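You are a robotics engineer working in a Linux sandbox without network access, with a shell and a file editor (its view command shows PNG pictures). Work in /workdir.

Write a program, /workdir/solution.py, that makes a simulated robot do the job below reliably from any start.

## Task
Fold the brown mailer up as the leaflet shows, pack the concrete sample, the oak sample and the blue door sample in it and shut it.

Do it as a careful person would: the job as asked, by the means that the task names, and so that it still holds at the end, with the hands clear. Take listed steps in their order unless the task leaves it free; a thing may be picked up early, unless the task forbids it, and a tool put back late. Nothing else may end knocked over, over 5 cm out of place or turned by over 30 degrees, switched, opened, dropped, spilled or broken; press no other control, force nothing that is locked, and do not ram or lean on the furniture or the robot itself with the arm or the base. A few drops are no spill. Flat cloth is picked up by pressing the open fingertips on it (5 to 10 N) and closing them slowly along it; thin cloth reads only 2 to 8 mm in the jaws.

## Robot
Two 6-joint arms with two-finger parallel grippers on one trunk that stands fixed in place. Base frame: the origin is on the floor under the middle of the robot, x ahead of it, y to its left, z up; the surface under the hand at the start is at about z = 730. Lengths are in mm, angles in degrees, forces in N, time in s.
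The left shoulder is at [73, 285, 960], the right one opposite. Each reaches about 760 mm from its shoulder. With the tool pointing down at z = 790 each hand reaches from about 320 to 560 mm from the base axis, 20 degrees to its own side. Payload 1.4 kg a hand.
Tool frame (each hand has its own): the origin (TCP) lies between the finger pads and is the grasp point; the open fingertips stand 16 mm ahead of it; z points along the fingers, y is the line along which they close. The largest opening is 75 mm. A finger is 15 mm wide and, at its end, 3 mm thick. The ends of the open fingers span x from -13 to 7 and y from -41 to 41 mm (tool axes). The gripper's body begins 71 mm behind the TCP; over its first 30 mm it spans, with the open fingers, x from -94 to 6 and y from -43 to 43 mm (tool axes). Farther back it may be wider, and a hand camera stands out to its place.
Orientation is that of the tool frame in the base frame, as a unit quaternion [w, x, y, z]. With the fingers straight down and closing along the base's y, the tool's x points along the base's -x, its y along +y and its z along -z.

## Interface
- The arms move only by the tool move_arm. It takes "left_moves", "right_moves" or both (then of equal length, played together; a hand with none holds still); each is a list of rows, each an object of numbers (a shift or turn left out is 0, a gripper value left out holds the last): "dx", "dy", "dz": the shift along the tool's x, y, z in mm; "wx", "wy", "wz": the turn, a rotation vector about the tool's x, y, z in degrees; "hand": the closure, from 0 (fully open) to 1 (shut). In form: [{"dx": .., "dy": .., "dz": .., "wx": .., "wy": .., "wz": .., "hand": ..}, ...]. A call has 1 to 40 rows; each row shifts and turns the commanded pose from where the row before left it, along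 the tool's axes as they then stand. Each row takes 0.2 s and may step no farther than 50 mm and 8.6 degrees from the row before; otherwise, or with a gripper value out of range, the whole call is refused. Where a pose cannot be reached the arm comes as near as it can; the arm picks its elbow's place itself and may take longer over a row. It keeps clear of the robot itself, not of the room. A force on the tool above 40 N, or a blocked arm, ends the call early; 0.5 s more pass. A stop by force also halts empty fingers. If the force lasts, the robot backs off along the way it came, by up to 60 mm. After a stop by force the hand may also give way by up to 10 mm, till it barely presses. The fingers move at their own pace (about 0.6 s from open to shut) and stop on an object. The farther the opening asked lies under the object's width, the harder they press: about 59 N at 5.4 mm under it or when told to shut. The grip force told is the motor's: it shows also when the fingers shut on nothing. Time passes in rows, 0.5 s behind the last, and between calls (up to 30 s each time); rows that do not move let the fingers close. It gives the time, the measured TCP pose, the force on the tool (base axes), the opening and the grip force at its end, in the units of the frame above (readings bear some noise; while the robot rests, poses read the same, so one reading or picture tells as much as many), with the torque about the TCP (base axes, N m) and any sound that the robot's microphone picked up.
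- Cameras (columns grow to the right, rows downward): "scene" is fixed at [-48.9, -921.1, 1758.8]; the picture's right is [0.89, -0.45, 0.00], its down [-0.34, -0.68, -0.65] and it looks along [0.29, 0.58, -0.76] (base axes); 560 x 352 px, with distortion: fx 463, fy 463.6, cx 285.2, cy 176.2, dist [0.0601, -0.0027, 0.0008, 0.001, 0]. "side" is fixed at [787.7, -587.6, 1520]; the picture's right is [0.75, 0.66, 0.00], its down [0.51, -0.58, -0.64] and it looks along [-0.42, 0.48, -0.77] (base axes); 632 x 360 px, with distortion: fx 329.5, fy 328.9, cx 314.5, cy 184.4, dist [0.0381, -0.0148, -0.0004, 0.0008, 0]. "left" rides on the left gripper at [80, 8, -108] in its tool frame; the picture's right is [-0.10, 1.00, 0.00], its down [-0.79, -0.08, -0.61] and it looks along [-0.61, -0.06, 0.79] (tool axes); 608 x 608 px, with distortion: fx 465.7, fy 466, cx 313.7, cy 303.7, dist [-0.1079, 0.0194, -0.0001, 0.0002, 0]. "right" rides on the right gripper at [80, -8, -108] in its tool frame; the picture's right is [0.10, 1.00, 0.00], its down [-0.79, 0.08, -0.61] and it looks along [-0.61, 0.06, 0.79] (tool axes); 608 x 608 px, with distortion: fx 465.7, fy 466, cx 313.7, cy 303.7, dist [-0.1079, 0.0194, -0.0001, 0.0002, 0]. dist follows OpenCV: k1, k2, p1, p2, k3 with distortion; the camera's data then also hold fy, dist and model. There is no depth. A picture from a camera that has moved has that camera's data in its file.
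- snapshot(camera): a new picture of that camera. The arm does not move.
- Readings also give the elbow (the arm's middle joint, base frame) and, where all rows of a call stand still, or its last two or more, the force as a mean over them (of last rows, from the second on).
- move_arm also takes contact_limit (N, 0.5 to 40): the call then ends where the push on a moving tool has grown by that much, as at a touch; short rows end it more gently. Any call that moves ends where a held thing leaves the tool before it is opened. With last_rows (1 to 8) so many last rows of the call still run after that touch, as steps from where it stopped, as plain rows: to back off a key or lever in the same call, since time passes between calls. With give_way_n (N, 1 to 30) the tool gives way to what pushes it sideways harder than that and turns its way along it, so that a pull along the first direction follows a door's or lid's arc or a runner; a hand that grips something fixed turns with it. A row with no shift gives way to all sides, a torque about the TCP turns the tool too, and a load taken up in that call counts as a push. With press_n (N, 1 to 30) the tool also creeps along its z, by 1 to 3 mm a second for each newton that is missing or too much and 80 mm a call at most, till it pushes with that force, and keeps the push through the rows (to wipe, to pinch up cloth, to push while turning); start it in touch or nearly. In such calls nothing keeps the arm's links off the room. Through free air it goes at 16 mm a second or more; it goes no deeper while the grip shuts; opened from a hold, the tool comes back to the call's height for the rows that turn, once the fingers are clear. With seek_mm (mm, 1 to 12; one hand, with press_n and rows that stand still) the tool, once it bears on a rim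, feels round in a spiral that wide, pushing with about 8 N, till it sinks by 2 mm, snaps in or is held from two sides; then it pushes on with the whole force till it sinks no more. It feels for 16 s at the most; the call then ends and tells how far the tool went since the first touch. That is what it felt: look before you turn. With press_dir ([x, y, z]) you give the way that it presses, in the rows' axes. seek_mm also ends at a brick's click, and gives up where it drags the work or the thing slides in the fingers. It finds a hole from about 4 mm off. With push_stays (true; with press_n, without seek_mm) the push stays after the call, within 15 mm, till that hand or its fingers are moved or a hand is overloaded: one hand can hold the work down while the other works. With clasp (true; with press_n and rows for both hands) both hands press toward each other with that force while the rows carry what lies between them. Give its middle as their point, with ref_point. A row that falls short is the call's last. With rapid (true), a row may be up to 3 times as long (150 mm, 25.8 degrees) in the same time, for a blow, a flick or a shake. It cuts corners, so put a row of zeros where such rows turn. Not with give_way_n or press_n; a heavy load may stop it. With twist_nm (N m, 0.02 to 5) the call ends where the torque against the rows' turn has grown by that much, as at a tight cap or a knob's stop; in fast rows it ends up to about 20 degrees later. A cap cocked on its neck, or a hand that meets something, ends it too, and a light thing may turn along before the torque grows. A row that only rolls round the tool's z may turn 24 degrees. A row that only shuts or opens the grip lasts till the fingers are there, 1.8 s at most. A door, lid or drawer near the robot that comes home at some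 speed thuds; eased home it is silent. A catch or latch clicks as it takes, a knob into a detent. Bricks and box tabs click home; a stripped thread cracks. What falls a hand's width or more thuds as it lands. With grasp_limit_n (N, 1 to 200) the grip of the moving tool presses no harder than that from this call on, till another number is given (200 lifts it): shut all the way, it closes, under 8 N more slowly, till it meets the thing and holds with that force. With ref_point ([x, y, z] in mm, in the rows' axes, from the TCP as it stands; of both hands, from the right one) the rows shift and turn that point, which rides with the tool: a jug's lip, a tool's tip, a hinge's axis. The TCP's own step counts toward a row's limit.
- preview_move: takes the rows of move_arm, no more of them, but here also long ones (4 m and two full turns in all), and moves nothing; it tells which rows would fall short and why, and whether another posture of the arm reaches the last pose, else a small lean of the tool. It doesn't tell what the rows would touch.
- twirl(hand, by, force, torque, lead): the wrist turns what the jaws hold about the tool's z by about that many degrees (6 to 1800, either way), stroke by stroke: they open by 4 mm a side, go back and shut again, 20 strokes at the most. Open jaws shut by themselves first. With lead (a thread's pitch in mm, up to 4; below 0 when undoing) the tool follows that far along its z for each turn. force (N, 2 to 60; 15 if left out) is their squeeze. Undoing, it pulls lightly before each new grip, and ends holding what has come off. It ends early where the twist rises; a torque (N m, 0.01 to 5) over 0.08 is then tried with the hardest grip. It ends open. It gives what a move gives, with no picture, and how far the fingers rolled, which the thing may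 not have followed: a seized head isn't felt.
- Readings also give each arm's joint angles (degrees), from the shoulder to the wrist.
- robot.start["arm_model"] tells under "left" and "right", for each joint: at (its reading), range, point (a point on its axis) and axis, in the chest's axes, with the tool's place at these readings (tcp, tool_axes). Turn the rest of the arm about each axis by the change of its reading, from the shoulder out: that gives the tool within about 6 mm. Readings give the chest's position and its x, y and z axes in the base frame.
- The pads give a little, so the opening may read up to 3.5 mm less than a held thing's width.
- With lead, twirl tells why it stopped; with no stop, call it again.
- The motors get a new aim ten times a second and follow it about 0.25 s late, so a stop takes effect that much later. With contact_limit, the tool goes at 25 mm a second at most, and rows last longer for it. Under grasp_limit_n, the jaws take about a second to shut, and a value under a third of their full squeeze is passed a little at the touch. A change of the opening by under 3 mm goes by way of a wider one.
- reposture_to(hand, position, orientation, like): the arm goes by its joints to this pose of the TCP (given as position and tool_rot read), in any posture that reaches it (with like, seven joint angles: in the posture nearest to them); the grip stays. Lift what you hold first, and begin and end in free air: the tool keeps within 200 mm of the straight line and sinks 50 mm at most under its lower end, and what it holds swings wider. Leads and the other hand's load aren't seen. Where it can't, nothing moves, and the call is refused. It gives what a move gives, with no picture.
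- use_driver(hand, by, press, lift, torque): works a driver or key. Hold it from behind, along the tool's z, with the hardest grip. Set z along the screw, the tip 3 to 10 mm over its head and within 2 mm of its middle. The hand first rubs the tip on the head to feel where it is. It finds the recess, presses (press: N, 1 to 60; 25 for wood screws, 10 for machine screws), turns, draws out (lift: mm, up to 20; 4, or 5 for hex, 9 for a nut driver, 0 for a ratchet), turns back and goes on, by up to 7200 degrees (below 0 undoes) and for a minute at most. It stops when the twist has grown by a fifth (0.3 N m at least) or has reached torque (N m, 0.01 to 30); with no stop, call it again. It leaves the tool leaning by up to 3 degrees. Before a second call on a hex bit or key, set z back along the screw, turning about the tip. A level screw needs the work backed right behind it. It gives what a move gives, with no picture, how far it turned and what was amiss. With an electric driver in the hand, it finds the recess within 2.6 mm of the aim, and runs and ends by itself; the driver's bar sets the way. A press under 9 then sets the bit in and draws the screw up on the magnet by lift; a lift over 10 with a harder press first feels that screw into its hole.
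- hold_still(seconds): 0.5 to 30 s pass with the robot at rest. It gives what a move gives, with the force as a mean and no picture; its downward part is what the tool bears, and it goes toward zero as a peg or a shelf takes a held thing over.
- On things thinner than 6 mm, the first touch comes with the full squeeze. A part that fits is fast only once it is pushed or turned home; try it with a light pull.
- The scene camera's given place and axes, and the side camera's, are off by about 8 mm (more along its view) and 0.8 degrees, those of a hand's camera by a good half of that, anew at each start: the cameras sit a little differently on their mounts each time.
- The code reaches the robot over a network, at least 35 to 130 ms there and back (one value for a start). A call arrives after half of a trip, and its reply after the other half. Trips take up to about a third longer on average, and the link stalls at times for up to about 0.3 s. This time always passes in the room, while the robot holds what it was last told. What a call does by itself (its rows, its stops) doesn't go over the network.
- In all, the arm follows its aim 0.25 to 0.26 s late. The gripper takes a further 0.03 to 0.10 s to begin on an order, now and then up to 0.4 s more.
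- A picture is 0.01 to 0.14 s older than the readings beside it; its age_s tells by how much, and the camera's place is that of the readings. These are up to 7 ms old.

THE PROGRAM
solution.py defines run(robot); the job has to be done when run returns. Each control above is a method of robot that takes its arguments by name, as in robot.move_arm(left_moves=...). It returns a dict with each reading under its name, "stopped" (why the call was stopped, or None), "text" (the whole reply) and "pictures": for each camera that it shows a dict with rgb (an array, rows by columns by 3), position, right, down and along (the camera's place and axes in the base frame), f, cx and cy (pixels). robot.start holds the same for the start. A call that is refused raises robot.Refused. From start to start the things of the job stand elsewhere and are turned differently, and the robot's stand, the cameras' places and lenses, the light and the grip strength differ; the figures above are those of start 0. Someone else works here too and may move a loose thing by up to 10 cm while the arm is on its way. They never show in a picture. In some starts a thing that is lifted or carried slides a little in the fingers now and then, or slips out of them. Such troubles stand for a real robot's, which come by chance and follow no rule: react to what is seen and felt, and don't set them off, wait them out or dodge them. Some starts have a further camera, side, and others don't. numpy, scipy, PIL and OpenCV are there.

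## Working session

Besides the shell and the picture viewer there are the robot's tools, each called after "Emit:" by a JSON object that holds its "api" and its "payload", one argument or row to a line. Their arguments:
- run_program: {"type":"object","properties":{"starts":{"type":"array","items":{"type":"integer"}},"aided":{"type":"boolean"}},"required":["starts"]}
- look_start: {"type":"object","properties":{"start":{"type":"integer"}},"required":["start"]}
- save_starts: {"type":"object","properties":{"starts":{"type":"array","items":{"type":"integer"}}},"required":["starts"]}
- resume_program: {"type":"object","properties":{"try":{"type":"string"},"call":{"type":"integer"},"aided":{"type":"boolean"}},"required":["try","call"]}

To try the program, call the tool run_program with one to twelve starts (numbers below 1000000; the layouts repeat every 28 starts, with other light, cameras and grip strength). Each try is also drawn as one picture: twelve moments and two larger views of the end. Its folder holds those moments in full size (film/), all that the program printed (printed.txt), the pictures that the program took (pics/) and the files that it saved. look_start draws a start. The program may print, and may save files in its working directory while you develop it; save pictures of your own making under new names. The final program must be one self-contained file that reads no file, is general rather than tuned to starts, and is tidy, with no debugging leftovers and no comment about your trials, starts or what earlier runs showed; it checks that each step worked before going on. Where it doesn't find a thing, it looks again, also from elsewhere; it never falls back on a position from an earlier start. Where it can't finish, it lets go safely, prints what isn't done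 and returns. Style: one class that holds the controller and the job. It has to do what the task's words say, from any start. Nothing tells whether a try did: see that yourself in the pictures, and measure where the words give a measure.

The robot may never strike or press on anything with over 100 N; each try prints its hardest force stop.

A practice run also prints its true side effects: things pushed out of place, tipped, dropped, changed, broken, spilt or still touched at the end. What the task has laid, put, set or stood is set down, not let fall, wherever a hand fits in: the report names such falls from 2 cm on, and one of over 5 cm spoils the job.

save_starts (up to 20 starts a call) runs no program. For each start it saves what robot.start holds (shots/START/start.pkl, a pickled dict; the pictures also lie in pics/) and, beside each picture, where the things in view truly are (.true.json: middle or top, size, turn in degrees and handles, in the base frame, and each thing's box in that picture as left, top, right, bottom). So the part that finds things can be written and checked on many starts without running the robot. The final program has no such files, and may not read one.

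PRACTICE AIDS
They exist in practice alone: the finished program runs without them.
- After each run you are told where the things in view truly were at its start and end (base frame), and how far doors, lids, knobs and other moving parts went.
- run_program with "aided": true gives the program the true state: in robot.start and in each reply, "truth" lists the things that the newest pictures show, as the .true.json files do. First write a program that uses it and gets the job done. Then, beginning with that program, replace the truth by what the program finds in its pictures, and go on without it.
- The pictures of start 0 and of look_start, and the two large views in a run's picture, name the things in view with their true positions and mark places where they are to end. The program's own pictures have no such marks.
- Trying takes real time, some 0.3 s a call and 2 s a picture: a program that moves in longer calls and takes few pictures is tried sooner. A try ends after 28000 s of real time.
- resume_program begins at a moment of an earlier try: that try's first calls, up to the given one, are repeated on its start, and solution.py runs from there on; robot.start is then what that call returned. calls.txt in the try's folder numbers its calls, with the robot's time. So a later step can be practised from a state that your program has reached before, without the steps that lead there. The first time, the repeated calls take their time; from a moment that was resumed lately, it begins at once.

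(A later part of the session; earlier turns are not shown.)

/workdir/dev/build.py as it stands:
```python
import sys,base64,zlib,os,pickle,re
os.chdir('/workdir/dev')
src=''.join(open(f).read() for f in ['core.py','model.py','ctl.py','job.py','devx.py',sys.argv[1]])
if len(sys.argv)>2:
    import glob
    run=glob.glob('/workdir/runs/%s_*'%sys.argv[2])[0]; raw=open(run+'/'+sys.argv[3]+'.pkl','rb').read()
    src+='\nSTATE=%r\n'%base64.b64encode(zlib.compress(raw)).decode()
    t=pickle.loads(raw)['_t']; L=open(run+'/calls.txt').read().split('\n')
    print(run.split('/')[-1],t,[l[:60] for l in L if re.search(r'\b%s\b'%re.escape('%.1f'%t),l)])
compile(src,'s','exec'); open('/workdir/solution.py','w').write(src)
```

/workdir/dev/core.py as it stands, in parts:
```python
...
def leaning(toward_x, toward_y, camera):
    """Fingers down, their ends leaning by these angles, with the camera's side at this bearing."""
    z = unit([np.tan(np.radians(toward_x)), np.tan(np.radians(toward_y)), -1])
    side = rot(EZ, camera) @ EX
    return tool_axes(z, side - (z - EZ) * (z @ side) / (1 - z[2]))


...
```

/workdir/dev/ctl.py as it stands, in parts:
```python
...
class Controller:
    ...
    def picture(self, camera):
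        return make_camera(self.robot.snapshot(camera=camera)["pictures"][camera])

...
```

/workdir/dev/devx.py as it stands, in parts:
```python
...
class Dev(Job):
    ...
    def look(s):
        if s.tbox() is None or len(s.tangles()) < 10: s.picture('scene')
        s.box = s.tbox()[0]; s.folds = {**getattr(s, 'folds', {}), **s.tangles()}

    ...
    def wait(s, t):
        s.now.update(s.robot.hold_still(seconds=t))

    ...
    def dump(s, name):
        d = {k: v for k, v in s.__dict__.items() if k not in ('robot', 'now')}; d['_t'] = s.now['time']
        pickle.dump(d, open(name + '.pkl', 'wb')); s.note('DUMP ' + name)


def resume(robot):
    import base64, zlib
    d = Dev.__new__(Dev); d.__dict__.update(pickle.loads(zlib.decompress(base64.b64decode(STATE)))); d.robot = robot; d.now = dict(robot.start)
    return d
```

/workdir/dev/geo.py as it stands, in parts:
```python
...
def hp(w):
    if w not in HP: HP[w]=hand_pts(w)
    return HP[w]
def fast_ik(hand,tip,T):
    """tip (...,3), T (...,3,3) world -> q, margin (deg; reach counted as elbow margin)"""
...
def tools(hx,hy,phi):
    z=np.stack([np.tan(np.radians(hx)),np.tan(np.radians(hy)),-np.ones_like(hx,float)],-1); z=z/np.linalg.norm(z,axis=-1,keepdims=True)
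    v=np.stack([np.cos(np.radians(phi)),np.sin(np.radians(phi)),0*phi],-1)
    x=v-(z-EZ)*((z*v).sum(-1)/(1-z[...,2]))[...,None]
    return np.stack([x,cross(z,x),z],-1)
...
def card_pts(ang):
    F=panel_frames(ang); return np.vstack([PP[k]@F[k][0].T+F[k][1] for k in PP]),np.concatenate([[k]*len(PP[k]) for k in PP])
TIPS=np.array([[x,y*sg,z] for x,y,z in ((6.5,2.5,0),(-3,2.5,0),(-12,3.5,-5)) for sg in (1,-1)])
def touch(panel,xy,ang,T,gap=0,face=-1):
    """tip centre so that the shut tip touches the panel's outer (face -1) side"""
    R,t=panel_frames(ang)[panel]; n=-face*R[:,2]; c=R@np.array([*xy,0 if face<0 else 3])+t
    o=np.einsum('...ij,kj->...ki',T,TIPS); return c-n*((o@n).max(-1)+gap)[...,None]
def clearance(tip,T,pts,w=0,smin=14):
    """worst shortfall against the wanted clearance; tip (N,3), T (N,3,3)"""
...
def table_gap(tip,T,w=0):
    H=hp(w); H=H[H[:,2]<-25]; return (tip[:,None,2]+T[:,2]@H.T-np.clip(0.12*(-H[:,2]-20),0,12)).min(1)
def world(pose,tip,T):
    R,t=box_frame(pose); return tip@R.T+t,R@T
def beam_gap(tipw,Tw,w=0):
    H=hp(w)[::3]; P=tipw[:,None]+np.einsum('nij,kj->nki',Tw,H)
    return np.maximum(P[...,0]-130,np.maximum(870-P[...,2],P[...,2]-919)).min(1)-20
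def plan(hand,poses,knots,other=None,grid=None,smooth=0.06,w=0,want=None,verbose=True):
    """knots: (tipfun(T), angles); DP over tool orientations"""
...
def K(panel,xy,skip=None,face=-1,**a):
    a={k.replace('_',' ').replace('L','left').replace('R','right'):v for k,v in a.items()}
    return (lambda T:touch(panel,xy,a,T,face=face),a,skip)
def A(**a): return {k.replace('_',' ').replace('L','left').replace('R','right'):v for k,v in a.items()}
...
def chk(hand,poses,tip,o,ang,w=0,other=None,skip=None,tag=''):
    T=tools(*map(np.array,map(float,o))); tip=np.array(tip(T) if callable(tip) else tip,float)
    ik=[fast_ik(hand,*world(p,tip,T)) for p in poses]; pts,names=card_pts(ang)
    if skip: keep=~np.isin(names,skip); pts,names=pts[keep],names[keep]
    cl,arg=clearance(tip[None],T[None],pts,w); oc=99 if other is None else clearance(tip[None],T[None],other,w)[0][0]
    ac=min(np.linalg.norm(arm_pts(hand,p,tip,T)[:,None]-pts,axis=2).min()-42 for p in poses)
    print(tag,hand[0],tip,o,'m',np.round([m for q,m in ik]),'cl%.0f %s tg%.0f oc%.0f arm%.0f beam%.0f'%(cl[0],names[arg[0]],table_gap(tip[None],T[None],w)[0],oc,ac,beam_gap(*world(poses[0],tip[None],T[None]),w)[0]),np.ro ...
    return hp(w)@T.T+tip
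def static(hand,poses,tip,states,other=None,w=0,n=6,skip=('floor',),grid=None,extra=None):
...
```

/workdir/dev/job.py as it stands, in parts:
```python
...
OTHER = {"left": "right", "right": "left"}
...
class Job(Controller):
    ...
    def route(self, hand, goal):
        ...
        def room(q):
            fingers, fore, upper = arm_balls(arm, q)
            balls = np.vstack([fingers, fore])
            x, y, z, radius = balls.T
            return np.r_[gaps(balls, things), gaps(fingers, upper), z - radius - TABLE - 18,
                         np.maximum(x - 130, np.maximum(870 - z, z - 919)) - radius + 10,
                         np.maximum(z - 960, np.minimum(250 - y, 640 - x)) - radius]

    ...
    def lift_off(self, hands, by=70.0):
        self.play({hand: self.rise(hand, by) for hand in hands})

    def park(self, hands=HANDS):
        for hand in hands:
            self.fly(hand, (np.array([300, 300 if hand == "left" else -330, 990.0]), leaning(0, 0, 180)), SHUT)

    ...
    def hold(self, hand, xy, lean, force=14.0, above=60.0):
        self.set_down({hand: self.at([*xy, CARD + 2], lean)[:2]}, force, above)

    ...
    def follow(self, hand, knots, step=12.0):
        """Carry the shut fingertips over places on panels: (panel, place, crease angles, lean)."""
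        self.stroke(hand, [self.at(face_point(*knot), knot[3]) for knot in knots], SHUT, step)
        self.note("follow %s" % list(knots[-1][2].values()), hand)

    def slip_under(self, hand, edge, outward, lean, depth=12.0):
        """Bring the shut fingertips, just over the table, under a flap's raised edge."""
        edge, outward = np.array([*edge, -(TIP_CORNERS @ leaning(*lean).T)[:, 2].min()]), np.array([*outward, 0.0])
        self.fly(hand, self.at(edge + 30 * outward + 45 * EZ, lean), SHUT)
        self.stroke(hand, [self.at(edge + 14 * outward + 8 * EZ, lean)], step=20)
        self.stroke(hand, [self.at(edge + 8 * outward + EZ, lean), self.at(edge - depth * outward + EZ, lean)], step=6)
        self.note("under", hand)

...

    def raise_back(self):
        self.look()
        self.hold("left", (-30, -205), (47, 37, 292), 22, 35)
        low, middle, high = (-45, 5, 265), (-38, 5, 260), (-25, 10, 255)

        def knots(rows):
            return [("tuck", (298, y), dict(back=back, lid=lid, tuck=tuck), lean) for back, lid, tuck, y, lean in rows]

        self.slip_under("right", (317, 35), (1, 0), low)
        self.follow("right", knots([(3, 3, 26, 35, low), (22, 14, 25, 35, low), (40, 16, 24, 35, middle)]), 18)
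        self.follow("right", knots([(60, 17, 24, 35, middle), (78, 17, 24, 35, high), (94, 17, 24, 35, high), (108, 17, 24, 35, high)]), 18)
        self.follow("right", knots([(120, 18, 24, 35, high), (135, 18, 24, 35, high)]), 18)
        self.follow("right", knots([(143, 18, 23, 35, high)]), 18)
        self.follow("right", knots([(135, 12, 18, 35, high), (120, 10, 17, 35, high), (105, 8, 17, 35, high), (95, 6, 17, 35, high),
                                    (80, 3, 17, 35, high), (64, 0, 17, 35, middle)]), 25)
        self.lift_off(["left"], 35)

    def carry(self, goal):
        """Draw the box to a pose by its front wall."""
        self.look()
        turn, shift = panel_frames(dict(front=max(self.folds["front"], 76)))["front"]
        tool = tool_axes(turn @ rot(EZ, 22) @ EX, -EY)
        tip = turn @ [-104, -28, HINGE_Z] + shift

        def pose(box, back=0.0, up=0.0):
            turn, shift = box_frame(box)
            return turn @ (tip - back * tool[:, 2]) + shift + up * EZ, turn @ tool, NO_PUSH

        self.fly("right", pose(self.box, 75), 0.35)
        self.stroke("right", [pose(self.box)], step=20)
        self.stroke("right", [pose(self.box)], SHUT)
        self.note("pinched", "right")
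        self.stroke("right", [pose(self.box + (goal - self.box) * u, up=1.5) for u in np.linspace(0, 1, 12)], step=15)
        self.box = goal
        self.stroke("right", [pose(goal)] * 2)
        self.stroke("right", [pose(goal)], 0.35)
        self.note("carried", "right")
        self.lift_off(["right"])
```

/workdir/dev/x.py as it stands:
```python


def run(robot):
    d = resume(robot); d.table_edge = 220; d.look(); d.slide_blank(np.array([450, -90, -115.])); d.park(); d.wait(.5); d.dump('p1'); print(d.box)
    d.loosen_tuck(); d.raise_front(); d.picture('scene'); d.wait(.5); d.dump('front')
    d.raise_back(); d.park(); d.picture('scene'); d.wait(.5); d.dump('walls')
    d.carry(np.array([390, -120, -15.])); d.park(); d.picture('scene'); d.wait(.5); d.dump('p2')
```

```bash
cd /workdir/dev; python - <<'E'
s=open('geo.py').read()
s=s.replace("return np.maximum(P[...,0]-130,np.maximum(870-P[...,2],P[...,2]-919)).min(1)-20","d=np.stack([P[...,0]-163,np.maximum(803-P[...,2],P[...,2]-867)],-1); return (np.linalg.norm(np.maximum(d,0),axis=-1)+np.minimum(d.max(-1),0)).min(1)-10")
s=s.replace("H=hp(w)[::3]; P=tipw","H=hp(w); P=tipw")
open('geo.py','w').write(s)
s=open('job.py').read()
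s=s.replace("np.maximum(x - 130, np.maximum(870 - z, z - 919)) - radius + 10,","np.hypot(np.maximum(x - 163, 0), np.maximum(np.abs(z - 835) - 32, 0)) - radius,")
open('job.py','w').write(s)
E
cat > c.py <<'E'
exec(open('geo.py').read())
T=leaning(22,7,122)
for up in (0,30,60): chk('left',[(453,-119,-91)],np.array([-30,-190,5])-up*T[:,2],(22,7,122),A(front=71))
st=[A(front=71,back=b,lid=17,tuck=24) for b in (100,110,120,130,140)]
pts=np.vstack([p[~np.isin(nm,('floor','right inner','right outer','right top'))] for p,nm in map(card_pts,st)]); pts=pts[pts[:,1]<-60]
for P in ([(400,-90,-115)],[(400,-90,-125)],[(445,-90,-115)]):
  print(P)
  for tip in [(x,y,3.) for x in (-35,-10) for y in (-160,-180,-205,-230)]:
    hx,hy,ph=[a.ravel().astype(float) for a in np.meshgrid(np.arange(-10,61,5),np.arange(-30,51,5),np.arange(90,330,10),indexing='ij')]
    T=tools(hx,hy,ph); tp=np.array(tip)+np.zeros((len(T),3)); m=np.min([fast_ik('left',*world(p,tp,T))[1] for p in P],0); tg=table_gap(tp,T)
    i=np.nonzero((m>10)&(tg>2))[0]; bg=beam_gap(*world(P[0],tp[i],T[i])); i=i[bg>0]; bg=bg[bg>0]
    if not len(i): continue
    cl=clearance(tp[i],T[i],pts)[0]
    sc=np.minimum(cl*2,bg-10)
    for k in np.argsort(-sc)[:1]:
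      if sc[k]>-8: print(tip,(int(hx[i[k]]),int(hy[i[k]]),int(ph[i[k]])),'m%.0f cl%.0f beam%.0f'%(m[i[k]],cl[k],bg[k]))
E
python c.py
```

```text
 l [ -30. -190.    5.] (22, 7, 122) m [36.] cl6 right outer tg28 oc99 arm112 beam-23 [-67.  37. 117.   3.  87.  82.]
 l [ -41.2 -193.4   32.6] (22, 7, 122) m [36.] cl27 right inner tg56 oc99 arm137 beam-27 [-66.  31. 119.   7.  87.  82.]
 l [ -52.3 -196.8   60.3] (22, 7, 122) m [36.] cl38 right front ear tg83 oc99 arm163 beam-24 [-66.  25. 121.  12.  87.  82.]
[(400, -90, -115)]
(-35, -205, 3.0) (40, 25, 210) m21 cl-4 beam3
(-35, -230, 3.0) (55, 20, 250) m26 cl-2 beam5
[(400, -90, -125)]
(-35, -160, 3.0) (50, 40, 150) m14 cl1 beam15
(-35, -180, 3.0) (30, 40, 210) m18 cl0 beam12
(-35, -205, 3.0) (35, 35, 230) m19 cl6 beam21
(-35, -230, 3.0) (45, 25, 240) m28 cl8 beam22
(-10, -160, 3.0) (40, 40, 190) m21 cl-3 beam3
(-10, -205, 3.0) (40, 30, 210) m22 cl1 beam7
(-10, -230, 3.0) (45, -10, 180) m29 cl0 beam10
[(445, -90, -115)]
(-35, -160, 3.0) (40, 35, 140) m16 cl7 beam21
(-35, -180, 3.0) (35, 35, 190) m25 cl9 beam27
(-35, -205, 3.0) (40, 30, 200) m24 cl10 beam30
(-35, -230, 3.0) (45, 25, 230) m27 cl10 beam30
(-10, -160, 3.0) (50, 35, 130) m10 cl5 beam28
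(-10, -180, 3.0) (40, 35, 190) m27 cl8 beam21
(-10, -205, 3.0) (40, 20, 190) m32 cl7 beam20
(-10, -230, 3.0) (45, 15, 200) m31 cl10 beam25
```

```bash
cd /workdir/dev; cat > c.py <<'E'
exec(open('geo.py').read())
st=[A(front=71,back=b,lid=17,tuck=24) for b in (80,100,110,120,130,140)]
pts=np.vstack([p[~np.isin(nm,('floor','left inner','left outer','left top'))] for p,nm in map(card_pts,st)]); pts=pts[pts[:,1]>40]
for P in ([(390,-70,-65),(440,-70,-65)],[(390,-60,-72),(440,-60,-72)],[(380,-90,-58),(430,-90,-58)]):
  print(P)
  for tip in [(x,y,3.) for x in (-30,) for y in (140,165,190,215)]:
    hx,hy,ph=[a.ravel().astype(float) for a in np.meshgrid(np.arange(10,61,5),np.arange(-40,21,5),np.arange(90,330,15),indexing='ij')]
    T=tools(hx,hy,ph); tp=np.array(tip)+np.zeros((len(T),3)); m=np.min([fast_ik('left',*world(p,tp,T))[1] for p in P],0); tg=table_gap(tp,T)
    i=np.nonzero((m>10)&(tg>2))[0]
    if not len(i): continue
    cl=clearance(tp[i],T[i],pts)[0]
    sc=np.minimum(cl*2,m[i])
    for k in np.argsort(-sc)[:2]:
      if sc[k]>-8: print(tip,(int(hx[i[k]]),int(hy[i[k]]),int(ph[i[k]])),'m%.0f cl%.0f'%(m[i[k]],cl[k]))
  for o in ((-45,25,255),(-45,35,255),(-40,40,240),(-35,45,240)):
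    chk('right',P,(331,-40,12),o,A(front=71,tuck=17))
E
python c.py
```

```text
[(390, -70, -65), (440, -70, -65)]
(-30, 190, 3.0) (50, -10, 240) m13 cl9
(-30, 190, 3.0) (55, -10, 240) m24 cl6
(-30, 215, 3.0) (55, 10, 255) m41 cl20
(-30, 215, 3.0) (55, 5, 255) m33 cl21
 r [331. -40.  12.] (-45, 25, 255) m [-15. -50.] cl12 tuck tg23 oc99 arm150 beam218 [-24.  92.  14.  98. 132. -44.]
 r [331. -40.  12.] (-45, 35, 255) m [  5. -27.] cl12 tuck tg20 oc99 arm147 beam202 [-26.  83.  34.  83. 138. -45.]
 r [331. -40.  12.] (-40, 40, 240) m [28. -1.] cl11 tuck tg20 oc99 arm143 beam187 [-28.  70.  59.  60. 139. -27.]
 r [331. -40.  12.] (-35, 45, 240) m [37. 31.] cl9 tuck tg21 oc99 arm138 beam174 [-28.  60.  78.  39. 141. -23.]
[(390, -60, -72), (440, -60, -72)]
(-30, 190, 3.0) (55, 5, 255) m22 cl4
(-30, 190, 3.0) (50, 10, 255) m26 cl-0
(-30, 215, 3.0) (55, 15, 255) m22 cl15
(-30, 215, 3.0) (55, 20, 255) m31 cl10
 r [331. -40.  12.] (-45, 25, 255) m [14. -7.] cl12 tuck tg23 oc99 arm150 beam167 [-28.  72.  55.  74. 134. -39.]
 r [331. -40.  12.] (-45, 35, 255) m [28. 18.] cl12 tuck tg20 oc99 arm147 beam152 [-30.  65.  70.  60. 139. -39.]
 r [331. -40.  12.] (-40, 40, 240) m [38. 38.] cl11 tuck tg20 oc99 arm143 beam138 [-31.  58.  85.  42. 140. -21.]
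 r [331. -40.  12.] (-35, 45, 240) m [38. 38.] cl9 tuck tg21 oc99 arm138 beam127 [-32.  51.  99.  24. 140. -17.]
[(380, -90, -58), (430, -90, -58)]
(-30, 165, 3.0) (50, -30, 240) m21 cl10
(-30, 165, 3.0) (40, -20, 255) m19 cl6
(-30, 190, 3.0) (50, -20, 255) m30 cl21
(-30, 190, 3.0) (50, -20, 240) m29 cl20
(-30, 215, 3.0) (55, -5, 240) m50 cl25
(-30, 215, 3.0) (55, -10, 240) m45 cl30
 r [331. -40.  12.] (-45, 25, 255) m [-50. -86.] cl12 tuck tg23 oc99 arm150 beam259 [-23.  92.  14. 102. 130. -50.]
 r [331. -40.  12.] (-45, 35, 255) m [-31. -66.] cl12 tuck tg20 oc99 arm147 beam243 [-24.  92.  14.  98. 136. -52.]
 r [331. -40.  12.] (-40, 40, 240) m [ -7. -41.] cl11 tuck tg20 oc99 arm143 beam225 [-26.  92.  14.  89. 138. -35.]
 r [331. -40.  12.] (-35, 45, 240) m [ 23. -10.] cl9 tuck tg21 oc99 arm138 beam211 [-27.  73.  52.  60. 141. -31.]
```

```bash
cd /workdir/dev; cat > c.py <<'E'
exec(open('geo.py').read())
P=[(395,-65,-70),(440,-65,-70)]
h=chk('left',P,(-30,215,5),(55,12,255),A(front=71))
for b,l,t,o in [(0,0,17,(-42,38,245)),(3,3,26,(-42,38,245)),(22,14,25,(-40,36,245)),(40,16,24,(-35,32,250)),(60,17,24,(-28,28,250)),(78,17,24,(-20,22,255)),(108,17,24,(-20,15,255)),(135,18,24,(-20,15,255)),(143,18,24,(-20,15,255))]:
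    chk('right',P,K('tuck',(298,-35),front=71,back=b,lid=l,tuck=t)[0],o,A(front=71,back=b,lid=l,tuck=t),other=h)
E
python c.py
```

```text
 l [-30. 215.   5.] (55, 12, 255) m [50. 24.] cl5 left inner tg5 oc99 arm99 beam266 [-14.  67.  76.  -7.  52. -34.]
 r [298.3 -35.    7.2] (-42, 38, 245) m [38. 37.] cl-6 tuck tg15 oc99 arm117 beam156 [-26.  60.  81.  45. 140. -24.]
 r [293.2 -35.   36.8] (-42, 38, 245) m [38. 35.] cl-6 tuck tg45 oc99 arm117 beam154 [-26.  56.  83.  48. 140. -23.]
 r [252.4 -35.  134.7] (-40, 36, 245) m [35. 31.] cl0 tuck tg146 oc99 arm121 beam154 [-21.  37.  90.  53. 138. -16.]
 r [197.8 -35.  189.8] (-35, 32, 250) m [35. 32.] cl3 tuck tg205 oc99 arm125 beam168 [-13.  23.  97.  53. 133.  -9.]
 r [122.4 -35.  225.5] (-28, 28, 250) m [38. 36.] cl6 tuck tg244 oc99 arm131 beam184 [  1.  10. 102.  50. 123.   6.]
 r [ 49.7 -35.  233.1] (-20, 22, 255) m [37. 34.] cl6 tuck tg254 oc306 arm136 beam187 [ 17.   8. 100.  51. 110.  16.]
 r [-65.5 -35.  194.6] (-20, 15, 255) m [42. 37.] cl10 tuck tg217 oc204 arm147 beam152 [ 35.  17.  97.  46. 105.  33.]
 r [-140.4  -35.   113. ] (-20, 15, 255) m [59. 54.] cl9 tuck tg136 oc125 arm139 beam69 [ 46.  28. 102.  29. 101.  43.]
 r [-154.   -35.    83.9] (-20, 15, 255) m [65. 60.] cl9 tuck tg107 oc100 arm133 beam44 [ 48.  32. 103.  23. 100.  45.]
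```

```bash
cd /workdir/dev; python - <<'E'
s=open('job.py').read()
a=s.index('    def raise_back(self):'); b=s.index('    def carry(self')
s=s[:a]+'''    def raise_back(self):
        self.look()
        self.hold("left", (-30, 215), (53, 10, 255), 22, 45)
        low, middle, high = (-42, 38, 245), (-32, 30, 250), (-20, 18, 255)

        def knots(rows):
            return [("tuck", (298, -35), dict(back=back, lid=lid, tuck=tuck), lean) for back, lid, tuck, lean in rows]

        self.slip_under("right", (317, -35), (1, 0), low)
        self.follow("right", knots([(3, 3, 26, low), (22, 14, 25, low), (40, 16, 24, middle)]), 18)
        self.follow("right", knots([(60, 17, 24, middle), (78, 17, 24, high), (94, 17, 24, high), (108, 17, 24, high)]), 18)
        self.follow("right", knots([(120, 18, 24, high), (135, 18, 24, high)]), 18)
        self.follow("right", knots([(143, 18, 23, high)]), 18)
        self.follow("right", knots([(135, 12, 18, high), (120, 10, 17, high), (105, 8, 17, high), (95, 6, 17, high),
                                    (80, 3, 17, high), (64, 0, 17, middle)]), 25)
        self.lift_off(["left"], 45)

'''+s[b:]
open('job.py','w').write(s)
open('x.py','w').write('''

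def run(robot):
    d = resume(robot); d.table_edge = 220; d.look(); d.park(['left'])
    d.carry(np.array([420, -65, -70.])); d.picture('scene'); d.wait(.5); d.dump('p1b')
    d.raise_back(); d.look(); d.park(); d.picture('scene'); d.wait(.5); d.dump('walls')
    d.carry(np.array([390, -120, -15.])); d.park(); d.picture('scene'); d.wait(.5); d.dump('p2')
''')
E
python build.py x.py 030 front
```

```text
030_start17 281.6 ['144 281.6 s hold_still']
```

Emit:
{"api": "resume_program", "payload": {
  "try": "030_start17",
  "call": 144,
  "aided": true
}}

```text
start 17: the program ran to its end; ended at 358 s after 38 calls; force stops 0; side effects: none; picture: runs/031_start17/film.png
truly, at the start (base frame, mm): brown mailer middle [497.0, -192.0, 731.0], turned 170.0 degrees; concrete sample middle [383.0, 34.0, 738.0], turned -111.0 degrees; brown mailer inside top [496.0, -196.0, 733.0], turned 170.0 degrees; oak sample middle [540.0, 173.0, 738.0], turned -31.0 degrees; blue door sample middle [514.0, 70.0, 738.0], turned 167.0 degrees; soap pump middle [390.0, 425.0, 778.0], turned -90.0 degrees; swivel spout middle [509.0, 387.0, 842.0], turned 50.0 degrees; soap pump flange middle [320.0, 425.0, 760.0], turned -90.0 degrees; spout bush middle [300.0, 325.0, 747.0], turned -90.0 degrees; spout trim ring middle [370.0, 325.0, 736.0], turned -90.0 degrees; soap nozzle middle [461.0, 311.0, 742.0], turned 80.0 degrees; brown mailer right inner wall middle [281.0, -154.0, 731.0], turned to 0.0 degrees (shut 90.0, open 0.0); brown mailer right wall top middle [320.0, -161.0, 731.0], turned to 0.0 degrees (shut 90.0, open 0.0); brown mailer right outer wall middle [359.0, -168.0, 731.0], turned to 0.0 degrees (shut 90.0, open 0.0); brown mailer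 right front ear middle [388.0, -75.0, 731.0], turned to -0.0 degrees (shut 90.0, open 0.0); brown mailer right back ear middle [355.0, -265.0, 731.0], turned to 0.0 degrees (shut 90.0, open 0.0)
truly, at the end (base frame, mm): brown mailer middle [389.0, -121.0, 731.0], turned -106.0 degrees; concrete sample middle [371.0, 193.0, 738.0], turned -98.0 degrees; brown mailer inside top [392.0, -122.0, 733.0], turned -106.0 degrees; oak sample middle [554.0, 219.0, 738.0], turned -45.0 degrees; blue door sample middle [476.0, 188.0, 738.0], turned 168.0 degrees; brown mailer right lid wing middle [460.0, -265.0, 856.0], turned to 0.4 degrees (shut 90.0, open 0.0); spout bush middle [300.0, 325.0, 747.0], turned -90.0 degrees; swivel spout middle [509.0, 387.0, 842.0], turned 50.0 degrees; brown mailer right front ear middle [283.0, -224.0, 765.0], turned to -0.8 degrees (shut 90.0, open 0.0); soap pump middle [390.0, 425.0, 778.0], turned -90.0 degrees; soap pump flange middle [320.0, 425.0, 760.0], turned -90.0 degrees; spout trim ring middle [370.0, 325.0, 736.0], turned -90.0 degrees; brown mailer right inner wall middle [330.0, -332.0, 732.0], turned to -0.0 degrees (shut 90.0, open 0.0); brown mailer tuck flap middle [507.0, -154.0, 946.0], turned to 17.2 degrees (shut 90.0, open 0.0); brown mailer right wall top middle [340.0, -295.0, 732.0], turned to -0.1 degrees (shut 90.0, open 0.0); brown mailer right back ear middle [428.0, -265.0, 763.0], turned to -1.2 degrees (shut 90.0, open 0.0)
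truly, parts that move: brown mailer right inner wall turns from 90 (shut) to 0 (open) degrees: 0 at the start, 0 to 0 on the way, -0 at the end; brown mailer right wall top turns from 90 (shut) to 0 (open) degrees: 0 at the start, -0.1 to 0 on the way, -0.1 at the end; brown mailer right outer wall turns from 90 (shut) to 0 (open) degrees: 0 at the start, 0 to 0.1 on the way, 0.1 at the end; brown mailer right front ear turns from 90 (shut) to 0 (open) degrees: -0 at the start, -7.4 to 0.1 on the way, -0.8 at the end; brown mailer right back ear turns from 90 (shut) to 0 (open) degrees: 0 at the start, -1.2 to 0.1 on the way, -1.2 at the end; brown mailer right lid wing turns from 90 (shut) to 0 (open) degrees: 0.3 at the start, 0.3 to 0.5 on the way, 0.4 at the end; brown mailer lid turns from 90 (shut) to 0 (open) degrees: 0 at the start, 0 to 24.3 on the way, 7.9 at the end; brown mailer tuck flap turns from 90 (shut) to 0 (open) degrees: 0.2 at the start, 0.2 to 40.4 on the way, 17.2 at the end
route left 0 0
MISS fly right [436.8  10.8 840.2] 12.93701021803198 [ 43.8  77.8   9.   86.5 115.7  67.7]
route right 0 0
pinched t291 r(-69 -27 46) e(3 1 3) F(-7 3 1) box(6 -1 0) tilt0 front=75 
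carried t296 r(-69 -29 45) e(3 -1 2) F(1 -1 -1) box(5 -1 -1) tilt0 front=70 
DUMP p1b t299 box(5 -1 -1) tilt0 front=70 
route left 13 2
under t314 r(312 -36 4) e(7 -1 -0) F(6 -1 0) tuck=17 
follow [40, 16, 24] t318 r(205 -35 189) e(7 0 -1) F(4 3 -1) tuck=24 lid=14 back=39 
follow [108, 17, 24] t322 r(-62 -36 198) e(3 -1 3) F(2 -2 -1) tuck=21 lid=10 back=0 
follow [135, 18, 24] t324 r(-137 -36 117) e(4 -1 4) F(1 0 2) lid=16 Lbe=-2 
follow [143, 18, 23] t325 r(-151 -36 89) e(3 -1 4) F(0 1 3) lid=24 Lbe=-4 
follow [64, 0, 17] t329 r(161 -35 219) e(2 0 2) F(2 4 0) tuck=17 lid=8 Lbe=0 back=70 
route left 6 3
DUMP walls t339 tuck=17 lid=8 back=70 
route right 0 0
pinched t346 r(-68 -29 43) e(4 -1 1) F(-1 1 -1) box(2 -2 0) tilt0 tuck=0 back=68 front=76 
carried t351 r(-72 -32 46) e(-0 -4 3) F(-0 -0 1) box(-1 -1 -1) tilt0 front=70 back=66 
DUMP p2 t358 box(-1 -1 -1) tilt0 tuck=17
```

```bash
cd /workdir/dev; cat > p3.py <<'E'
from geo import *
B=dict(back=68,lid=8,tuck=17,front=70)
P=[eval(a) for a in __import__('sys').argv[1:]]
for hand,s,wall,sx in (('right',-1,'back',1),('left',1,'back',1),('right',-1,'front',-1),('left',1,'front',-1)):
    print(hand,wall); n=hand[0].upper()+'_'+wall+'_ear'
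    plan(hand,P,[K(hand+' '+wall+' ear',(sx*(61.5+h),s*(100+r)),**{n:e},**B) for e,h,r in ((0,22,46),(25,22,46),(55,22,46),(90,22,45),(125,22,45),(150,22,45),(175,22,45))],smooth=0.08)
    B[n]=89
E
time python p3.py "(400,-120,-15)"
```

```text
right back
0 [  74.6 -146.    20. ] (40, 20, 90) m18 cl2 right back ear tg14 oc99 [ -9.  34. 152. -47. 102. 100.]
1 [  56.7 -144.2   27.2] (40, 10, 90) m16 cl0 right back ear tg35 oc99 [ -3.  27. 157. -45.  90. 102.]
2 [  39.3 -133.3   34.2] (30, 30, 105) m26 cl-0 right back ear tg31 oc99 [-13.  27. 149. -27. 116.  84.]
3 [  28.  -108.    38.8] (30, 20, 105) m23 cl4 right back ear tg54 oc99 [ -1.  20. 152. -25. 100.  92.]
4 [ 31.9 -79.9  37.2] (30, 10, 105) m19 cl5 right back ear tg57 oc99 [ 10.  19. 147. -17.  86.  99.]
5 [ 44.6 -63.7  32.1] (30, 0, 105) m14 cl5 right back ear tg53 oc99 [ 17.  22. 138.  -7.  74. 104.]
6 [ 63.1 -55.5  24.6] (30, 0, 105) m15 cl7 right back ear tg46 oc99 [ 17.  27. 134.  -7.  75. 103.]
cost 23.3
left back
0 [ 74.6 146.   20. ] (40, -20, 270) m14 cl2 left back ear tg16 oc99 [ -26.   48.  110.  -21.   82. -104.]
1 [ 56.7 144.2  27.2] (40, -10, 270) m13 cl0 left back ear tg36 oc99 [ -31.   43.  115.  -19.   92. -105.]
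2 [ 39.3 133.3  34.2] (30, -30, 255) m27 cl-0 left back ear tg32 oc99 [-24.  46. 107.  -6.  68. -91.]
3 [ 28.  108.   38.8] (30, -20, 255) m24 cl4 left back ear tg55 oc99 [-31.  41. 109.  -4.  81. -94.]
4 [31.9 79.9 37.2] (30, -10, 255) m21 cl5 left back ear tg57 oc99 [-38.  43. 103.   3.  93. -97.]
5 [44.6 63.7 32.1] (30, 0, 255) m18 cl5 left back ear tg52 oc99 [ -43.   47.   92.   14.  104. -100.]
6 [63.1 55.5 24.6] (30, 0, 255) m19 cl5 left back ear tg44 oc99 [-43.  52.  85.  16. 103. -99.]
cost 23.3
right front
0 [ -80.1 -146.    18.1] (10, 40, 135) m23 cl0 right front ear tg10 oc99 [-22.  29. 152.  -5. 130.  40.]
1 [ -57.  -144.8   26.5] (10, 40, 135) m29 cl2 right front ear tg18 oc99 [-21.  29. 146.   0. 130.  41.]
2 [ -36.3 -130.5   34.1] (10, 30, 135) m31 cl3 right front ear tg48 oc99 [-12.  22. 144.   2. 119.  51.]
3 [ -26.7 -107.5   37.6] (0, 20, 135) m44 cl4 right front ear tg57 oc99 [ -3.  25. 131.  20. 110.  58.]
4 [-30.3 -80.3  36.3] (0, 20, 135) m45 cl6 right front ear tg56 oc99 [  3.  25. 130.  18. 109.  64.]
5 [-41.6 -64.9  32.2] (0, 20, 135) m43 cl6 right front ear tg52 oc99 [  6.  25. 132.  15. 109.  67.]
6 [-58.4 -55.8  26. ] (0, 20, 135) m39 cl4 right front ear tg45 oc99 [  9.  24. 136.  11. 108.  71.]
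cost 11.7
left front
0 [-75.4 146.   19.9] (30, -20, 255) m25 cl1 left front ear tg36 oc99 [-30.  31. 139. -23.  80. -93.]
1 [-55.1 143.8  27.2] (30, -20, 255) m26 cl2 left front ear tg43 oc99 [-29.  32. 134. -19.  80. -92.]
2 [-37.6 132.5  33.6] (20, -20, 255) m27 cl2 left front ear tg51 oc99 [-29.  35. 119.   3.  76. -91.]
3 [-26.7 108.3  37.6] (10, -10, 255) m23 cl2 left front ear tg62 oc99 [-34.  41.  99.  28.  84. -95.]
4 [-30.   80.8  36.4] (0, -10, 255) m21 cl6 left front ear tg61 oc99 [-36.  50.  82.  45.  81. -97.]
5 [-41.9  64.7  32. ] (0, -10, 255) m19 cl4 left front ear tg57 oc99 [-39.  49.  84.  43.  81. -99.]
6 [-60.2  55.6  25.4] (0, -10, 255) m17 cl4 left front ear tg50 oc99 [ -41.   47.   89.   39.   81. -101.]
cost 10.2
real	0m21.246s
user	0m19.849s
sys	0m4.933s
```

```bash
cd /workdir/dev; python - <<'E'
s=open('geo.py').read()
s=s.replace("""    o=np.einsum('...ij,kj->...ki',T,TIPS); return c-n*((o@n).max(-1)+gap)[...,None]""","""    o=np.einsum('...ij,kj->...ki',T,TIPS); p=c-n*((o@n).max(-1)+gap)[...,None]
    return p+np.where(T[...,2]@n<STEEP[0],5000.,0)[...,None] if T.ndim>2 else p""")
s=s.replace("def touch(","STEEP=[0.08]\ndef touch(")
open('geo.py','w').write(s)
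E
python p3.py "(400,-120,-15)"
```

```text
right back
0 [  75.9 -146.    19.4] (-30, 30, 75) m16 cl0 right back ear tg18 oc99 [-16.  62.  76.  72. 116.  97.]
1 [  57.5 -144.6   26.8] (-10, 40, 90) m38 cl1 right back ear tg9 oc99 [-20.  49. 105.  40. 128.  80.]
2 [  39.1 -133.1   34.3] (0, 30, 90) m28 cl2 right back ear tg35 oc99 [-15.  35. 122.  23. 120.  90.]
3 [  28.  -108.    38.8] (0, 20, 105) m33 cl4 right back ear tg56 oc99 [ -6.  30. 122.  25. 110.  85.]
4 [ 31.8 -80.   37.2] (10, 10, 105) m22 cl4 right back ear tg61 oc99 [  5.  25. 128.  15.  96.  96.]
5 [ 44.5 -63.7  32.1] (20, 0, 105) m15 cl6 right back ear tg56 oc99 [ 15.  25. 129.   9.  80. 103.]
6 [ 63.1 -55.5  24.6] (30, 0, 105) m15 cl7 right back ear tg46 oc99 [ 17.  27. 134.  -7.  75. 103.]
cost 26.1
left back
knot 0 no pose -34.993008259088946
right front
0 [ -75.8 -146.    19.7] (30, -10, 105) m8 cl-2 right front ear tg40 oc99 [ 24.   5. 167. -11.  65. 110.]
1 [ -57.4 -145.    26.4] (20, 20, 135) m16 cl1 right front ear tg48 oc99 [ -7.  11. 159. -13. 106.  56.]
2 [ -36.4 -130.6   34.1] (20, 20, 135) m21 cl2 right front ear tg55 oc99 [ -4.  12. 154.  -9. 105.  59.]
3 [ -26.7 -107.6   37.6] (10, 20, 135) m34 cl4 right front ear tg60 oc99 [ -1.  18. 141.   6. 107.  61.]
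4 [-30.1 -80.7  36.3] (0, 10, 135) m49 cl4 right front ear tg61 oc99 [  8.  25. 126.  25.  99.  68.]
5 [-41.4 -65.   32.2] (0, 10, 135) m46 cl4 right front ear tg57 oc99 [ 11.  25. 128.  23.  99.  72.]
6 [-58.3 -55.8  26.1] (0, 10, 135) m43 cl4 right front ear tg51 oc99 [ 14.  24. 131.  20.  99.  75.]
cost 36.1
left front
0 [-75.4 146.   19.9] (30, -20, 255) m25 cl1 left front ear tg36 oc99 [-30.  31. 139. -23.  80. -93.]
1 [-55.1 143.8  27.2] (30, -20, 255) m26 cl2 left front ear tg43 oc99 [-29.  32. 134. -19.  80. -92.]
2 [-37.6 132.5  33.6] (20, -20, 255) m27 cl2 left front ear tg51 oc99 [-29.  35. 119.   3.  76. -91.]
3 [-26.7 108.3  37.6] (10, -10, 255) m23 cl2 left front ear tg62 oc99 [-34.  41.  99.  28.  84. -95.]
4 [-30.   80.8  36.4] (0, -10, 255) m21 cl6 left front ear tg61 oc99 [-36.  50.  82.  45.  81. -97.]
5 [-41.9  64.7  32. ] (0, -10, 255) m19 cl4 left front ear tg57 oc99 [-39.  49.  84.  43.  81. -99.]
6 [-60.2  55.6  25.4] (0, -10, 255) m17 cl4 left front ear tg50 oc99 [ -41.   47.   89.   39.   81. -101.]
cost 10.2
```

```bash
cd /workdir/dev; cat >> geo.py <<'E'
def free_set(f,ang,skip=None,w=0,need=0,grid=None):
    hx,hy,ph=[a.ravel().astype(float) for a in np.meshgrid(*(grid or (np.arange(-50,51,10),np.arange(-50,51,10),np.arange(0,360,15))),indexing='ij')]
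    T=tools(hx,hy,ph); tip=f(T)+np.zeros((len(T),3)); i=np.nonzero((abs(tip).max(1)<2000)&(table_gap(tip,T,w)>0))[0]
    pts,names=card_pts(ang)
    if skip: pts=pts[~np.isin(names,skip)]
    i=i[clearance(tip[i],T[i],pts,w)[0]>=need]; return tip[i],T[i]
def margin(hand,pose,S,w=0):
    if not len(S[0]): return -99
    tw,Tw=world(pose,*S); m=fast_ik(hand,tw,Tw)[1]; i=np.argsort(-m)[:40]
    return np.minimum(m[i],beam_gap(tw[i],Tw[i],w)).max()
def pose_map(hand,sets,xs=(360,400,440,480),ys=(-160,-100,-40),ths=(-60,-45,-30,-15,0,15,30,45),w=0):
    M=np.array([[[min(margin(hand,(x,y,t),S,w) for S in sets) for t in ths] for x in xs] for y in ys]); return M
def show(M,xs=(360,400,440,480)):
    for j,x in enumerate(xs): print(x,' | '.join(' '.join('%3.0f'%max(v,-9) for v in M[i,j]) for i in range(len(M))))
E
cat > c.py <<'E'
from geo import *
B=dict(back=68,lid=8,tuck=17,front=70)
for hand,s,wall,sx in (('right',-1,'back',1),('left',1,'back',1),('right',-1,'front',-1),('left',1,'front',-1)):
    n=hand[0].upper()+'_'+wall+'_ear'
    sets=[free_set(*K(hand+' '+wall+' ear',(sx*(61.5+h),s*(100+r)),**{n:e},**B)) for e,h,r in ((0,22,46),(90,22,45),(175,22,45))]
    print(hand,wall,[len(S[0]) for S in sets],'y=-160|-100|-40; th -60..45'); show(pose_map(hand,sets))
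E
python c.py
```

```text
right back [46, 328, 254] y=-160|-100|-40; th -60..45
360  26  21  32  19   2  -9  -9  -9 |  33  30  29  22   8  -9  -9  -9 |  37  42  37  34  12  -9  -9  -9
400  34  30  28  12  -9  -9  -9  -9 |  44  37  35  18  -3  -9  -9  -9 |  51  48  41  26   3  -9  -9  -9
440  42  38  22   3  -9  -9  -9  -9 |  52  45  37   9  -9  -9  -9  -9 |  50  49  35  14  -9  -9  -9  -9
480  50  36  14  -9  -9  -9  -9  -9 |  54  44  30   2  -9  -9  -9  -9 |  54  49  35   3  -9  -9  -9  -9
left back [48, 328, 253] y=-160|-100|-40; th -60..45
360  -9  -9  -9  -9   8  43  52  48 |  -9  -9  -9  -9  16  43  51  50 |  -9  -9  -9  -9  13  40  49  47
400  -9  -9  -9  -9  -5  36  49  46 |  -9  -9  -9  -9   2  36  49  53 |  -9  -9  -9  -9   2  35  49  54
440  -9  -9  -9  -9  -9  27  49  50 |  -9  -9  -9  -9  -8  32  48  54 |  -9  -9  -9  -9  -9  30  44  54
480  -9  -9  -9  -9  -9  -5  44  51 |  -9  -9  -9  -9  -9  -1  43  52 |  -9  -9  -9  -9  -9  -1  42  49
right front [214, 571, 508] y=-160|-100|-40; th -60..45
360  -9  -9  -9  -9   1  41  53  57 |  -9  -9  -9  -9   1  34  49  57 |  -9  -9  -9  -9   1  33  49  54
400   3  -5  -9   1  27  49  54  57 |  -8  -9  -9  -7  26  42  55  59 |  -9  -9  -9  -7  19  43  51  61
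440  43  30  10  14  43  50  60  58 |  27  22  10  16  36  50  57  59 |  12   9  10  17  35  46  57  61
480  53  50  43  34  44  57  60  54 |  43  49  44  34  44  54  61  58 |  37  39  44  39  39  53  54  61
left front [213, 566, 508] y=-160|-100|-40; th -60..45
360  44  46  52  34  -2  -9  -9  -9 |  56  53  47  29  -9  -9  -9  -9 |  60  57  46  28  -9  -9  -9  -9
400  26  31  53  48  29   2  -9  -9 |  54  48  55  42  28  -6  -9  -9 |  62  57  52  39  19  -6  -9  -9
440  14   9  30  58  47  25  13  -7 |  44  42  49  50  38  19  13  -7 |  56  53  53  48  32  19  11  -2
480  -6  -9  10  45  61  55  31  13 |  29  20  29  52  57  49  32  28 |  49  48  46  54  47  47  42  28
```

```bash
cd /workdir/dev; cat > p3.py <<'E'
from geo import *
B=dict(back=68,lid=8,tuck=17,front=70)
R=[(430,-100,-32),(460,-100,-32)]; L=[(430,-100,27),(460,-100,27)]
for hand,s,wall,sx,P in (('right',-1,'back',1,R),('left',1,'front',-1,R),('left',1,'back',1,L),('right',-1,'front',-1,L)):
    print(hand,wall); n=hand[0].upper()+'_'+wall+'_ear'
    plan(hand,P,[K(hand+' '+wall+' ear',(sx*(61.5+h),s*(100+r)),**{n:e},**B) for e,h,r in ((0,24,46),(25,24,46),(55,24,46),(90,24,45),(125,24,45),(150,24,45),(175,24,45))],smooth=0.1,grid=(np.arange(-50,51,10),np.arange(-50,51,10),np.arange(0,360,15)))
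    o=OTHER[hand] if 0 else {'left':'right','right':'left'}[hand]
    static(o,P,(-5,-s*150,4),[A(**B)],n=2,skip=('floor',o+' outer',o+' top',o+' inner'))
    B[n]=89
E
python p3.py
```

```text
right back
0 [  78.3 -146.    20.6] (-30, 30, 150) m24 cl0 right back ear tg4 oc99 [-15.  60.  83.  58. 124.  41.]
1 [  59.5 -145.2   28.2] (-20, 30, 135) m45 cl2 right back ear tg20 oc99 [-15.  46. 106.  38. 123.  59.]
2 [  39.8 -132.9   36.2] (0, 30, 120) m32 cl2 right back ear tg39 oc99 [-10.  28. 134.   5. 118.  85.]
3 [  28.8 -108.    40.6] (10, 20, 120) m21 cl3 right back ear tg60 oc99 [  3.  20. 139.   1. 101.  97.]
4 [ 33.2 -78.9  38.8] (30, 20, 120) m13 cl7 right back ear tg57 oc99 [ 16.  20. 148. -21.  81. 105.]
5 [ 47.  -62.7  33.2] (40, 20, 120) m12 cl6 right back ear tg49 oc99 [ 21.  27. 147. -32.  71. 106.]
6 [ 63.7 -55.5  26.5] (40, 20, 120) m13 cl2 right wing tg43 oc99 [ 19.  30. 143. -33.  72. 105.]
cost 27.5
   [ -5. 150.   4.] (10, 0, 270) m24 cl11 tg30 oc99 c0.1
   [ -5. 150.   4.] (10, 0, 105) m18 cl11 tg30 oc99 c0.1
left front
0 [-75.9 146.   21.8] (30, -30, 255) m53 cl1 left front ear tg20 oc99 [-14.  47. 106.   6.  56. -64.]
1 [-55.7 143.8  29.1] (30, -30, 255) m53 cl4 left front ear tg27 oc99 [-15.  48. 101.  10.  56. -65.]
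2 [-38.3 132.5  35.5] (20, -20, 255) m51 cl3 left front ear tg53 oc99 [-21.  50.  88.  26.  68. -67.]
3 [-27.4 108.   39.4] (10, -20, 255) m24 cl4 left front ear tg58 oc99 [-24.  58.  69.  46.  69. -68.]
4 [-30.8  80.7  38.2] (10, -20, 255) m31 cl4 left front ear tg56 oc99 [-27.  57.  72.  43.  70. -72.]
5 [-42.7  64.7  33.9] (10, -20, 255) m42 cl3 left front ear tg52 oc99 [-29.  54.  78.  38.  70. -74.]
6 [-61.2  55.6  27.1] (0, -20, 255) m25 cl3 left front ear tg45 oc99 [-30.  60.  69.  52.  70. -73.]
cost 12.0
   [  -5. -150.    4.] (0, 0, 120) m20 cl11 tg31 oc99 c0.0
   [  -5. -150.    4.] (0, 10, 120) m25 cl25 tg29 oc99 c0.1
left back
0 [ 78.1 146.   20.7] (-30, -40, 180) m43 cl2 left back ear tg3 oc99 [-12.  58.  87.  30.  45. -41.]
1 [ 59.4 145.2  28.2] (-10, -50, 180) m47 cl2 left back ear tg23 oc99 [-15.  43. 121. -18.  50. -54.]
2 [ 39.3 132.1  36.4] (20, -50, 180) m36 cl2 left wing tg41 oc99 [-26.  35. 139. -43.  75. -60.]
3 [ 28.8 104.4  40.6] (30, -40, 180) m43 cl3 left wing tg53 oc99 [-38.  31. 132. -28.  97. -62.]
4 [34.  77.8 38.5] (30, -30, 165) m61 cl3 left wing tg54 oc99 [-43.  36. 114.  -6. 105. -50.]
5 [47.4 62.4 33.1] (40, -30, 150) m61 cl4 left back ear tg34 oc99 [-47.  41. 107.  -7. 117. -35.]
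6 [63.7 55.5 26.5] (40, -30, 135) m61 cl6 left back ear tg29 oc99 [-46.  45. 102.  -5. 117. -19.]
cost 40.9
   [  -5. -150.    4.] (0, 0, 120) m27 cl11 tg31 oc99 c0.0
   [  -5. -150.    4.] (0, 0, 60) m22 cl20 tg31 oc99 c0.0
right front
0 [ -76.1 -146.    21.7] (30, 20, 105) m55 cl0 right front ear tg37 oc99 [-14.  39. 117.  13. 123.  38.]
1 [ -55.8 -143.8   29.1] (30, 20, 105) m56 cl3 right front ear tg44 oc99 [-11.  39. 113.  15. 122.  40.]
2 [ -38.3 -132.5   35.5] (20, 20, 105) m53 cl4 right front ear tg53 oc99 [ -6.  43. 100.  31. 117.  43.]
3 [ -27.4 -108.3   39.4] (10, 10, 105) m46 cl3 right front ear tg64 oc99 [  2.  42.  96.  37. 103.  51.]
4 [-30.7 -80.8  38.2] (0, 10, 105) m33 cl4 right front ear tg63 oc99 [ 7. 47. 87. 50. 99. 55.]
5 [-42.6 -64.7  33.9] (0, 10, 105) m37 cl4 right front ear tg58 oc99 [ 9. 44. 93. 46. 99. 57.]
6 [-60.9 -55.6  27.3] (0, 10, 105) m42 cl4 right front ear tg52 oc99 [  9.  41. 100.  41. 100.  57.]
cost 11.3
   [ -5. 150.   4.] (0, -10, 210) m27 cl13 tg30 oc99 c0.1
   [ -5. 150.   4.] (-10, -10, 210) m31 cl9 tg26 oc99 c0.2
```

```bash
cd /workdir/dev; cat > c.py <<'E'
from geo import *
B=dict(back=68,lid=8,tuck=17,front=70)
R=[(430,-100,-35),(460,-100,-35)]; L=[(430,-100,27),(460,-100,27)]
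T={'back':[(0,-32,34,160),(25,-15,35,150),(55,5,35,145),(90,18,30,145),(125,30,28,145),(150,38,28,145),(175,42,26,145)],
'front':[(0,30,25,105),(25,28,25,105),(55,20,20,105),(90,12,16,105),(125,8,16,105),(150,6,16,105),(175,2,16,105)]}
for hand,s,wall,sx,P in (('right',-1,'back',1,R),('left',1,'front',-1,R),('left',1,'back',1,L),('right',-1,'front',-1,L)):
    print(hand,wall); n=hand[0].upper()+'_'+wall+'_ear'
    for e,hx,hy,c in T[wall]:
        f,a,_=K(hand+' '+wall+' ear',(sx*(61.5+24),s*(100+45)),**{n:e},**B); chk(hand,P,f,(hx,-s*hy,180-s*(c-180)),a)
    B[n]=89
E
python c.py
```

```text
right back
 r [  78.2 -145.    20.6] (-32, 34, 160) m [34. 28.] cl2 right back ear tg-1 oc99 arm84 beam182 [-16.  59.  87.  54. 128.  32.]
 r [  59.5 -144.1   28.2] (-15, 35, 150) m [51. 51.] cl-8 right wing tg21 oc99 arm67 beam144 [-16.  41. 116.  24. 127.  49.]
 r [  40.7 -132.6   35.8] (5, 35, 145) m [35. 42.] cl2 right wing tg42 oc99 arm72 beam109 [-10.  26. 140.  -7. 119.  65.]
 r [  28.8 -106.8   40.6] (18, 30, 145) m [27. 34.] cl-7 right wing tg59 oc99 arm77 beam101 [  3.  19. 148. -19. 103.  76.]
 r [ 34.3 -77.3  38.4] (30, 28, 145) m [26. 33.] cl3 right wing tg56 oc99 arm89 beam100 [ 13.  21. 149. -28.  87.  82.]
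 r [ 47.1 -62.6  33.2] (38, 28, 145) m [27. 34.] cl3 right wing tg48 oc99 arm88 beam88 [ 18.  26. 148. -35.  77.  83.]
 r [ 63.8 -55.5  26.4] (42, 26, 145) m [30. 37.] cl-10 front tg40 oc99 arm80 beam88 [ 19.  30. 145. -37.  72.  82.]
left front
 l [-76.  145.   21.8] (30, -25, 255) m [57. 57.] cl0 left front ear tg29 oc99 arm115 beam168 [-15.  47. 104.   8.  59. -61.]
 l [-56.2 142.9  29. ] (28, -25, 255) m [56. 57.] cl2 left front ear tg37 oc99 arm117 beam187 [-17.  49.  96.  15.  60. -62.]
 l [-39.1 131.9  35.2] (20, -20, 255) m [55. 50.] cl3 left front ear tg53 oc99 arm119 beam204 [-20.  52.  83.  30.  67. -63.]
 l [-27.4 108.1  39.4] (12, -16, 255) m [43. 24.] cl4 left front ear tg60 oc99 arm118 beam211 [-25.  58.  68.  45.  73. -67.]
 l [-30.7  80.8  38.2] (8, -16, 255) m [38. 18.] cl5 left front ear tg59 oc99 arm114 beam201 [-28.  60.  64.  50.  73. -69.]
 l [-42.6  64.7  33.9] (6, -16, 255) m [39. 23.] cl4 left front ear tg55 oc99 arm102 beam186 [-30.  59.  67.  49.  74. -71.]
 l [-61.   55.6  27.2] (2, -16, 255) m [36. 25.] cl2 left front ear tg48 oc99 arm92 beam174 [-31.  59.  69.  52.  74. -71.]
left back
 l [ 78.2 145.   20.6] (-32, -34, 200) m [46. 39.] cl2 left back ear tg1 oc99 arm81 beam210 [-12.  61.  81.  41.  48. -58.]
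 l [ 59.5 144.1  28.2] (-15, -35, 210) m [40. 42.] cl-8 left wing tg23 oc99 arm67 beam166 [-16.  44. 110.  10.  56. -78.]
 l [ 40.7 132.6  35.8] (5, -35, 215) m [27. 28.] cl2 left wing tg43 oc99 arm72 beam125 [-24.  34. 128. -12.  72. -91.]
 l [ 28.8 106.8  40.6] (18, -30, 215) m [21. 24.] cl-7 left wing tg60 oc99 arm77 beam111 [-35.  31. 126. -11.  91. -97.]
 l [34.3 77.3 38.4] (30, -28, 215) m [19. 22.] cl3 left wing tg55 oc99 arm89 beam116 [-42.  35. 121. -11. 106. -99.]
 l [47.1 62.6 33.2] (38, -28, 215) m [20. 23.] cl3 left wing tg47 oc99 arm77 beam102 [-44.  39. 117. -13. 114. -98.]
 l [63.8 55.5 26.4] (42, -26, 215) m [22. 24.] cl-10 front tg39 oc99 arm63 beam99 [-44.  43. 113. -12. 119. -96.]
right front
 r [ -76.  -145.    21.8] (30, 25, 105) m [52. 52.] cl0 right front ear tg27 oc99 arm115 beam142 [-15.  42. 112.  19. 126.  36.]
 r [ -56.2 -142.9   29. ] (28, 25, 105) m [53. 53.] cl3 right front ear tg36 oc99 arm117 beam163 [-12.  43. 106.  23. 125.  38.]
 r [ -39.1 -131.9   35.2] (20, 20, 105) m [57. 53.] cl2 right front ear tg53 oc99 arm119 beam184 [ -6.  43. 100.  31. 117.  43.]
 r [ -27.4 -108.1   39.4] (12, 16, 105) m [50. 45.] cl4 right front ear tg60 oc99 arm118 beam197 [ -0.  44.  95.  38. 109.  49.]
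 r [-30.7 -80.8  38.2] (8, 16, 105) m [48. 43.] cl3 right front ear tg59 oc99 arm114 beam191 [  4.  44.  95.  40. 108.  52.]
 r [-42.6 -64.7  33.9] (6, 16, 105) m [49. 44.] cl4 right front ear tg54 oc99 arm102 beam177 [  6.  43.  98.  39. 107.  54.]
 r [-61.  -55.6  27.2] (2, 16, 105) m [47. 42.] cl2 right front ear tg48 oc99 arm92 beam164 [  6.  43. 100.  41. 106.  54.]
```

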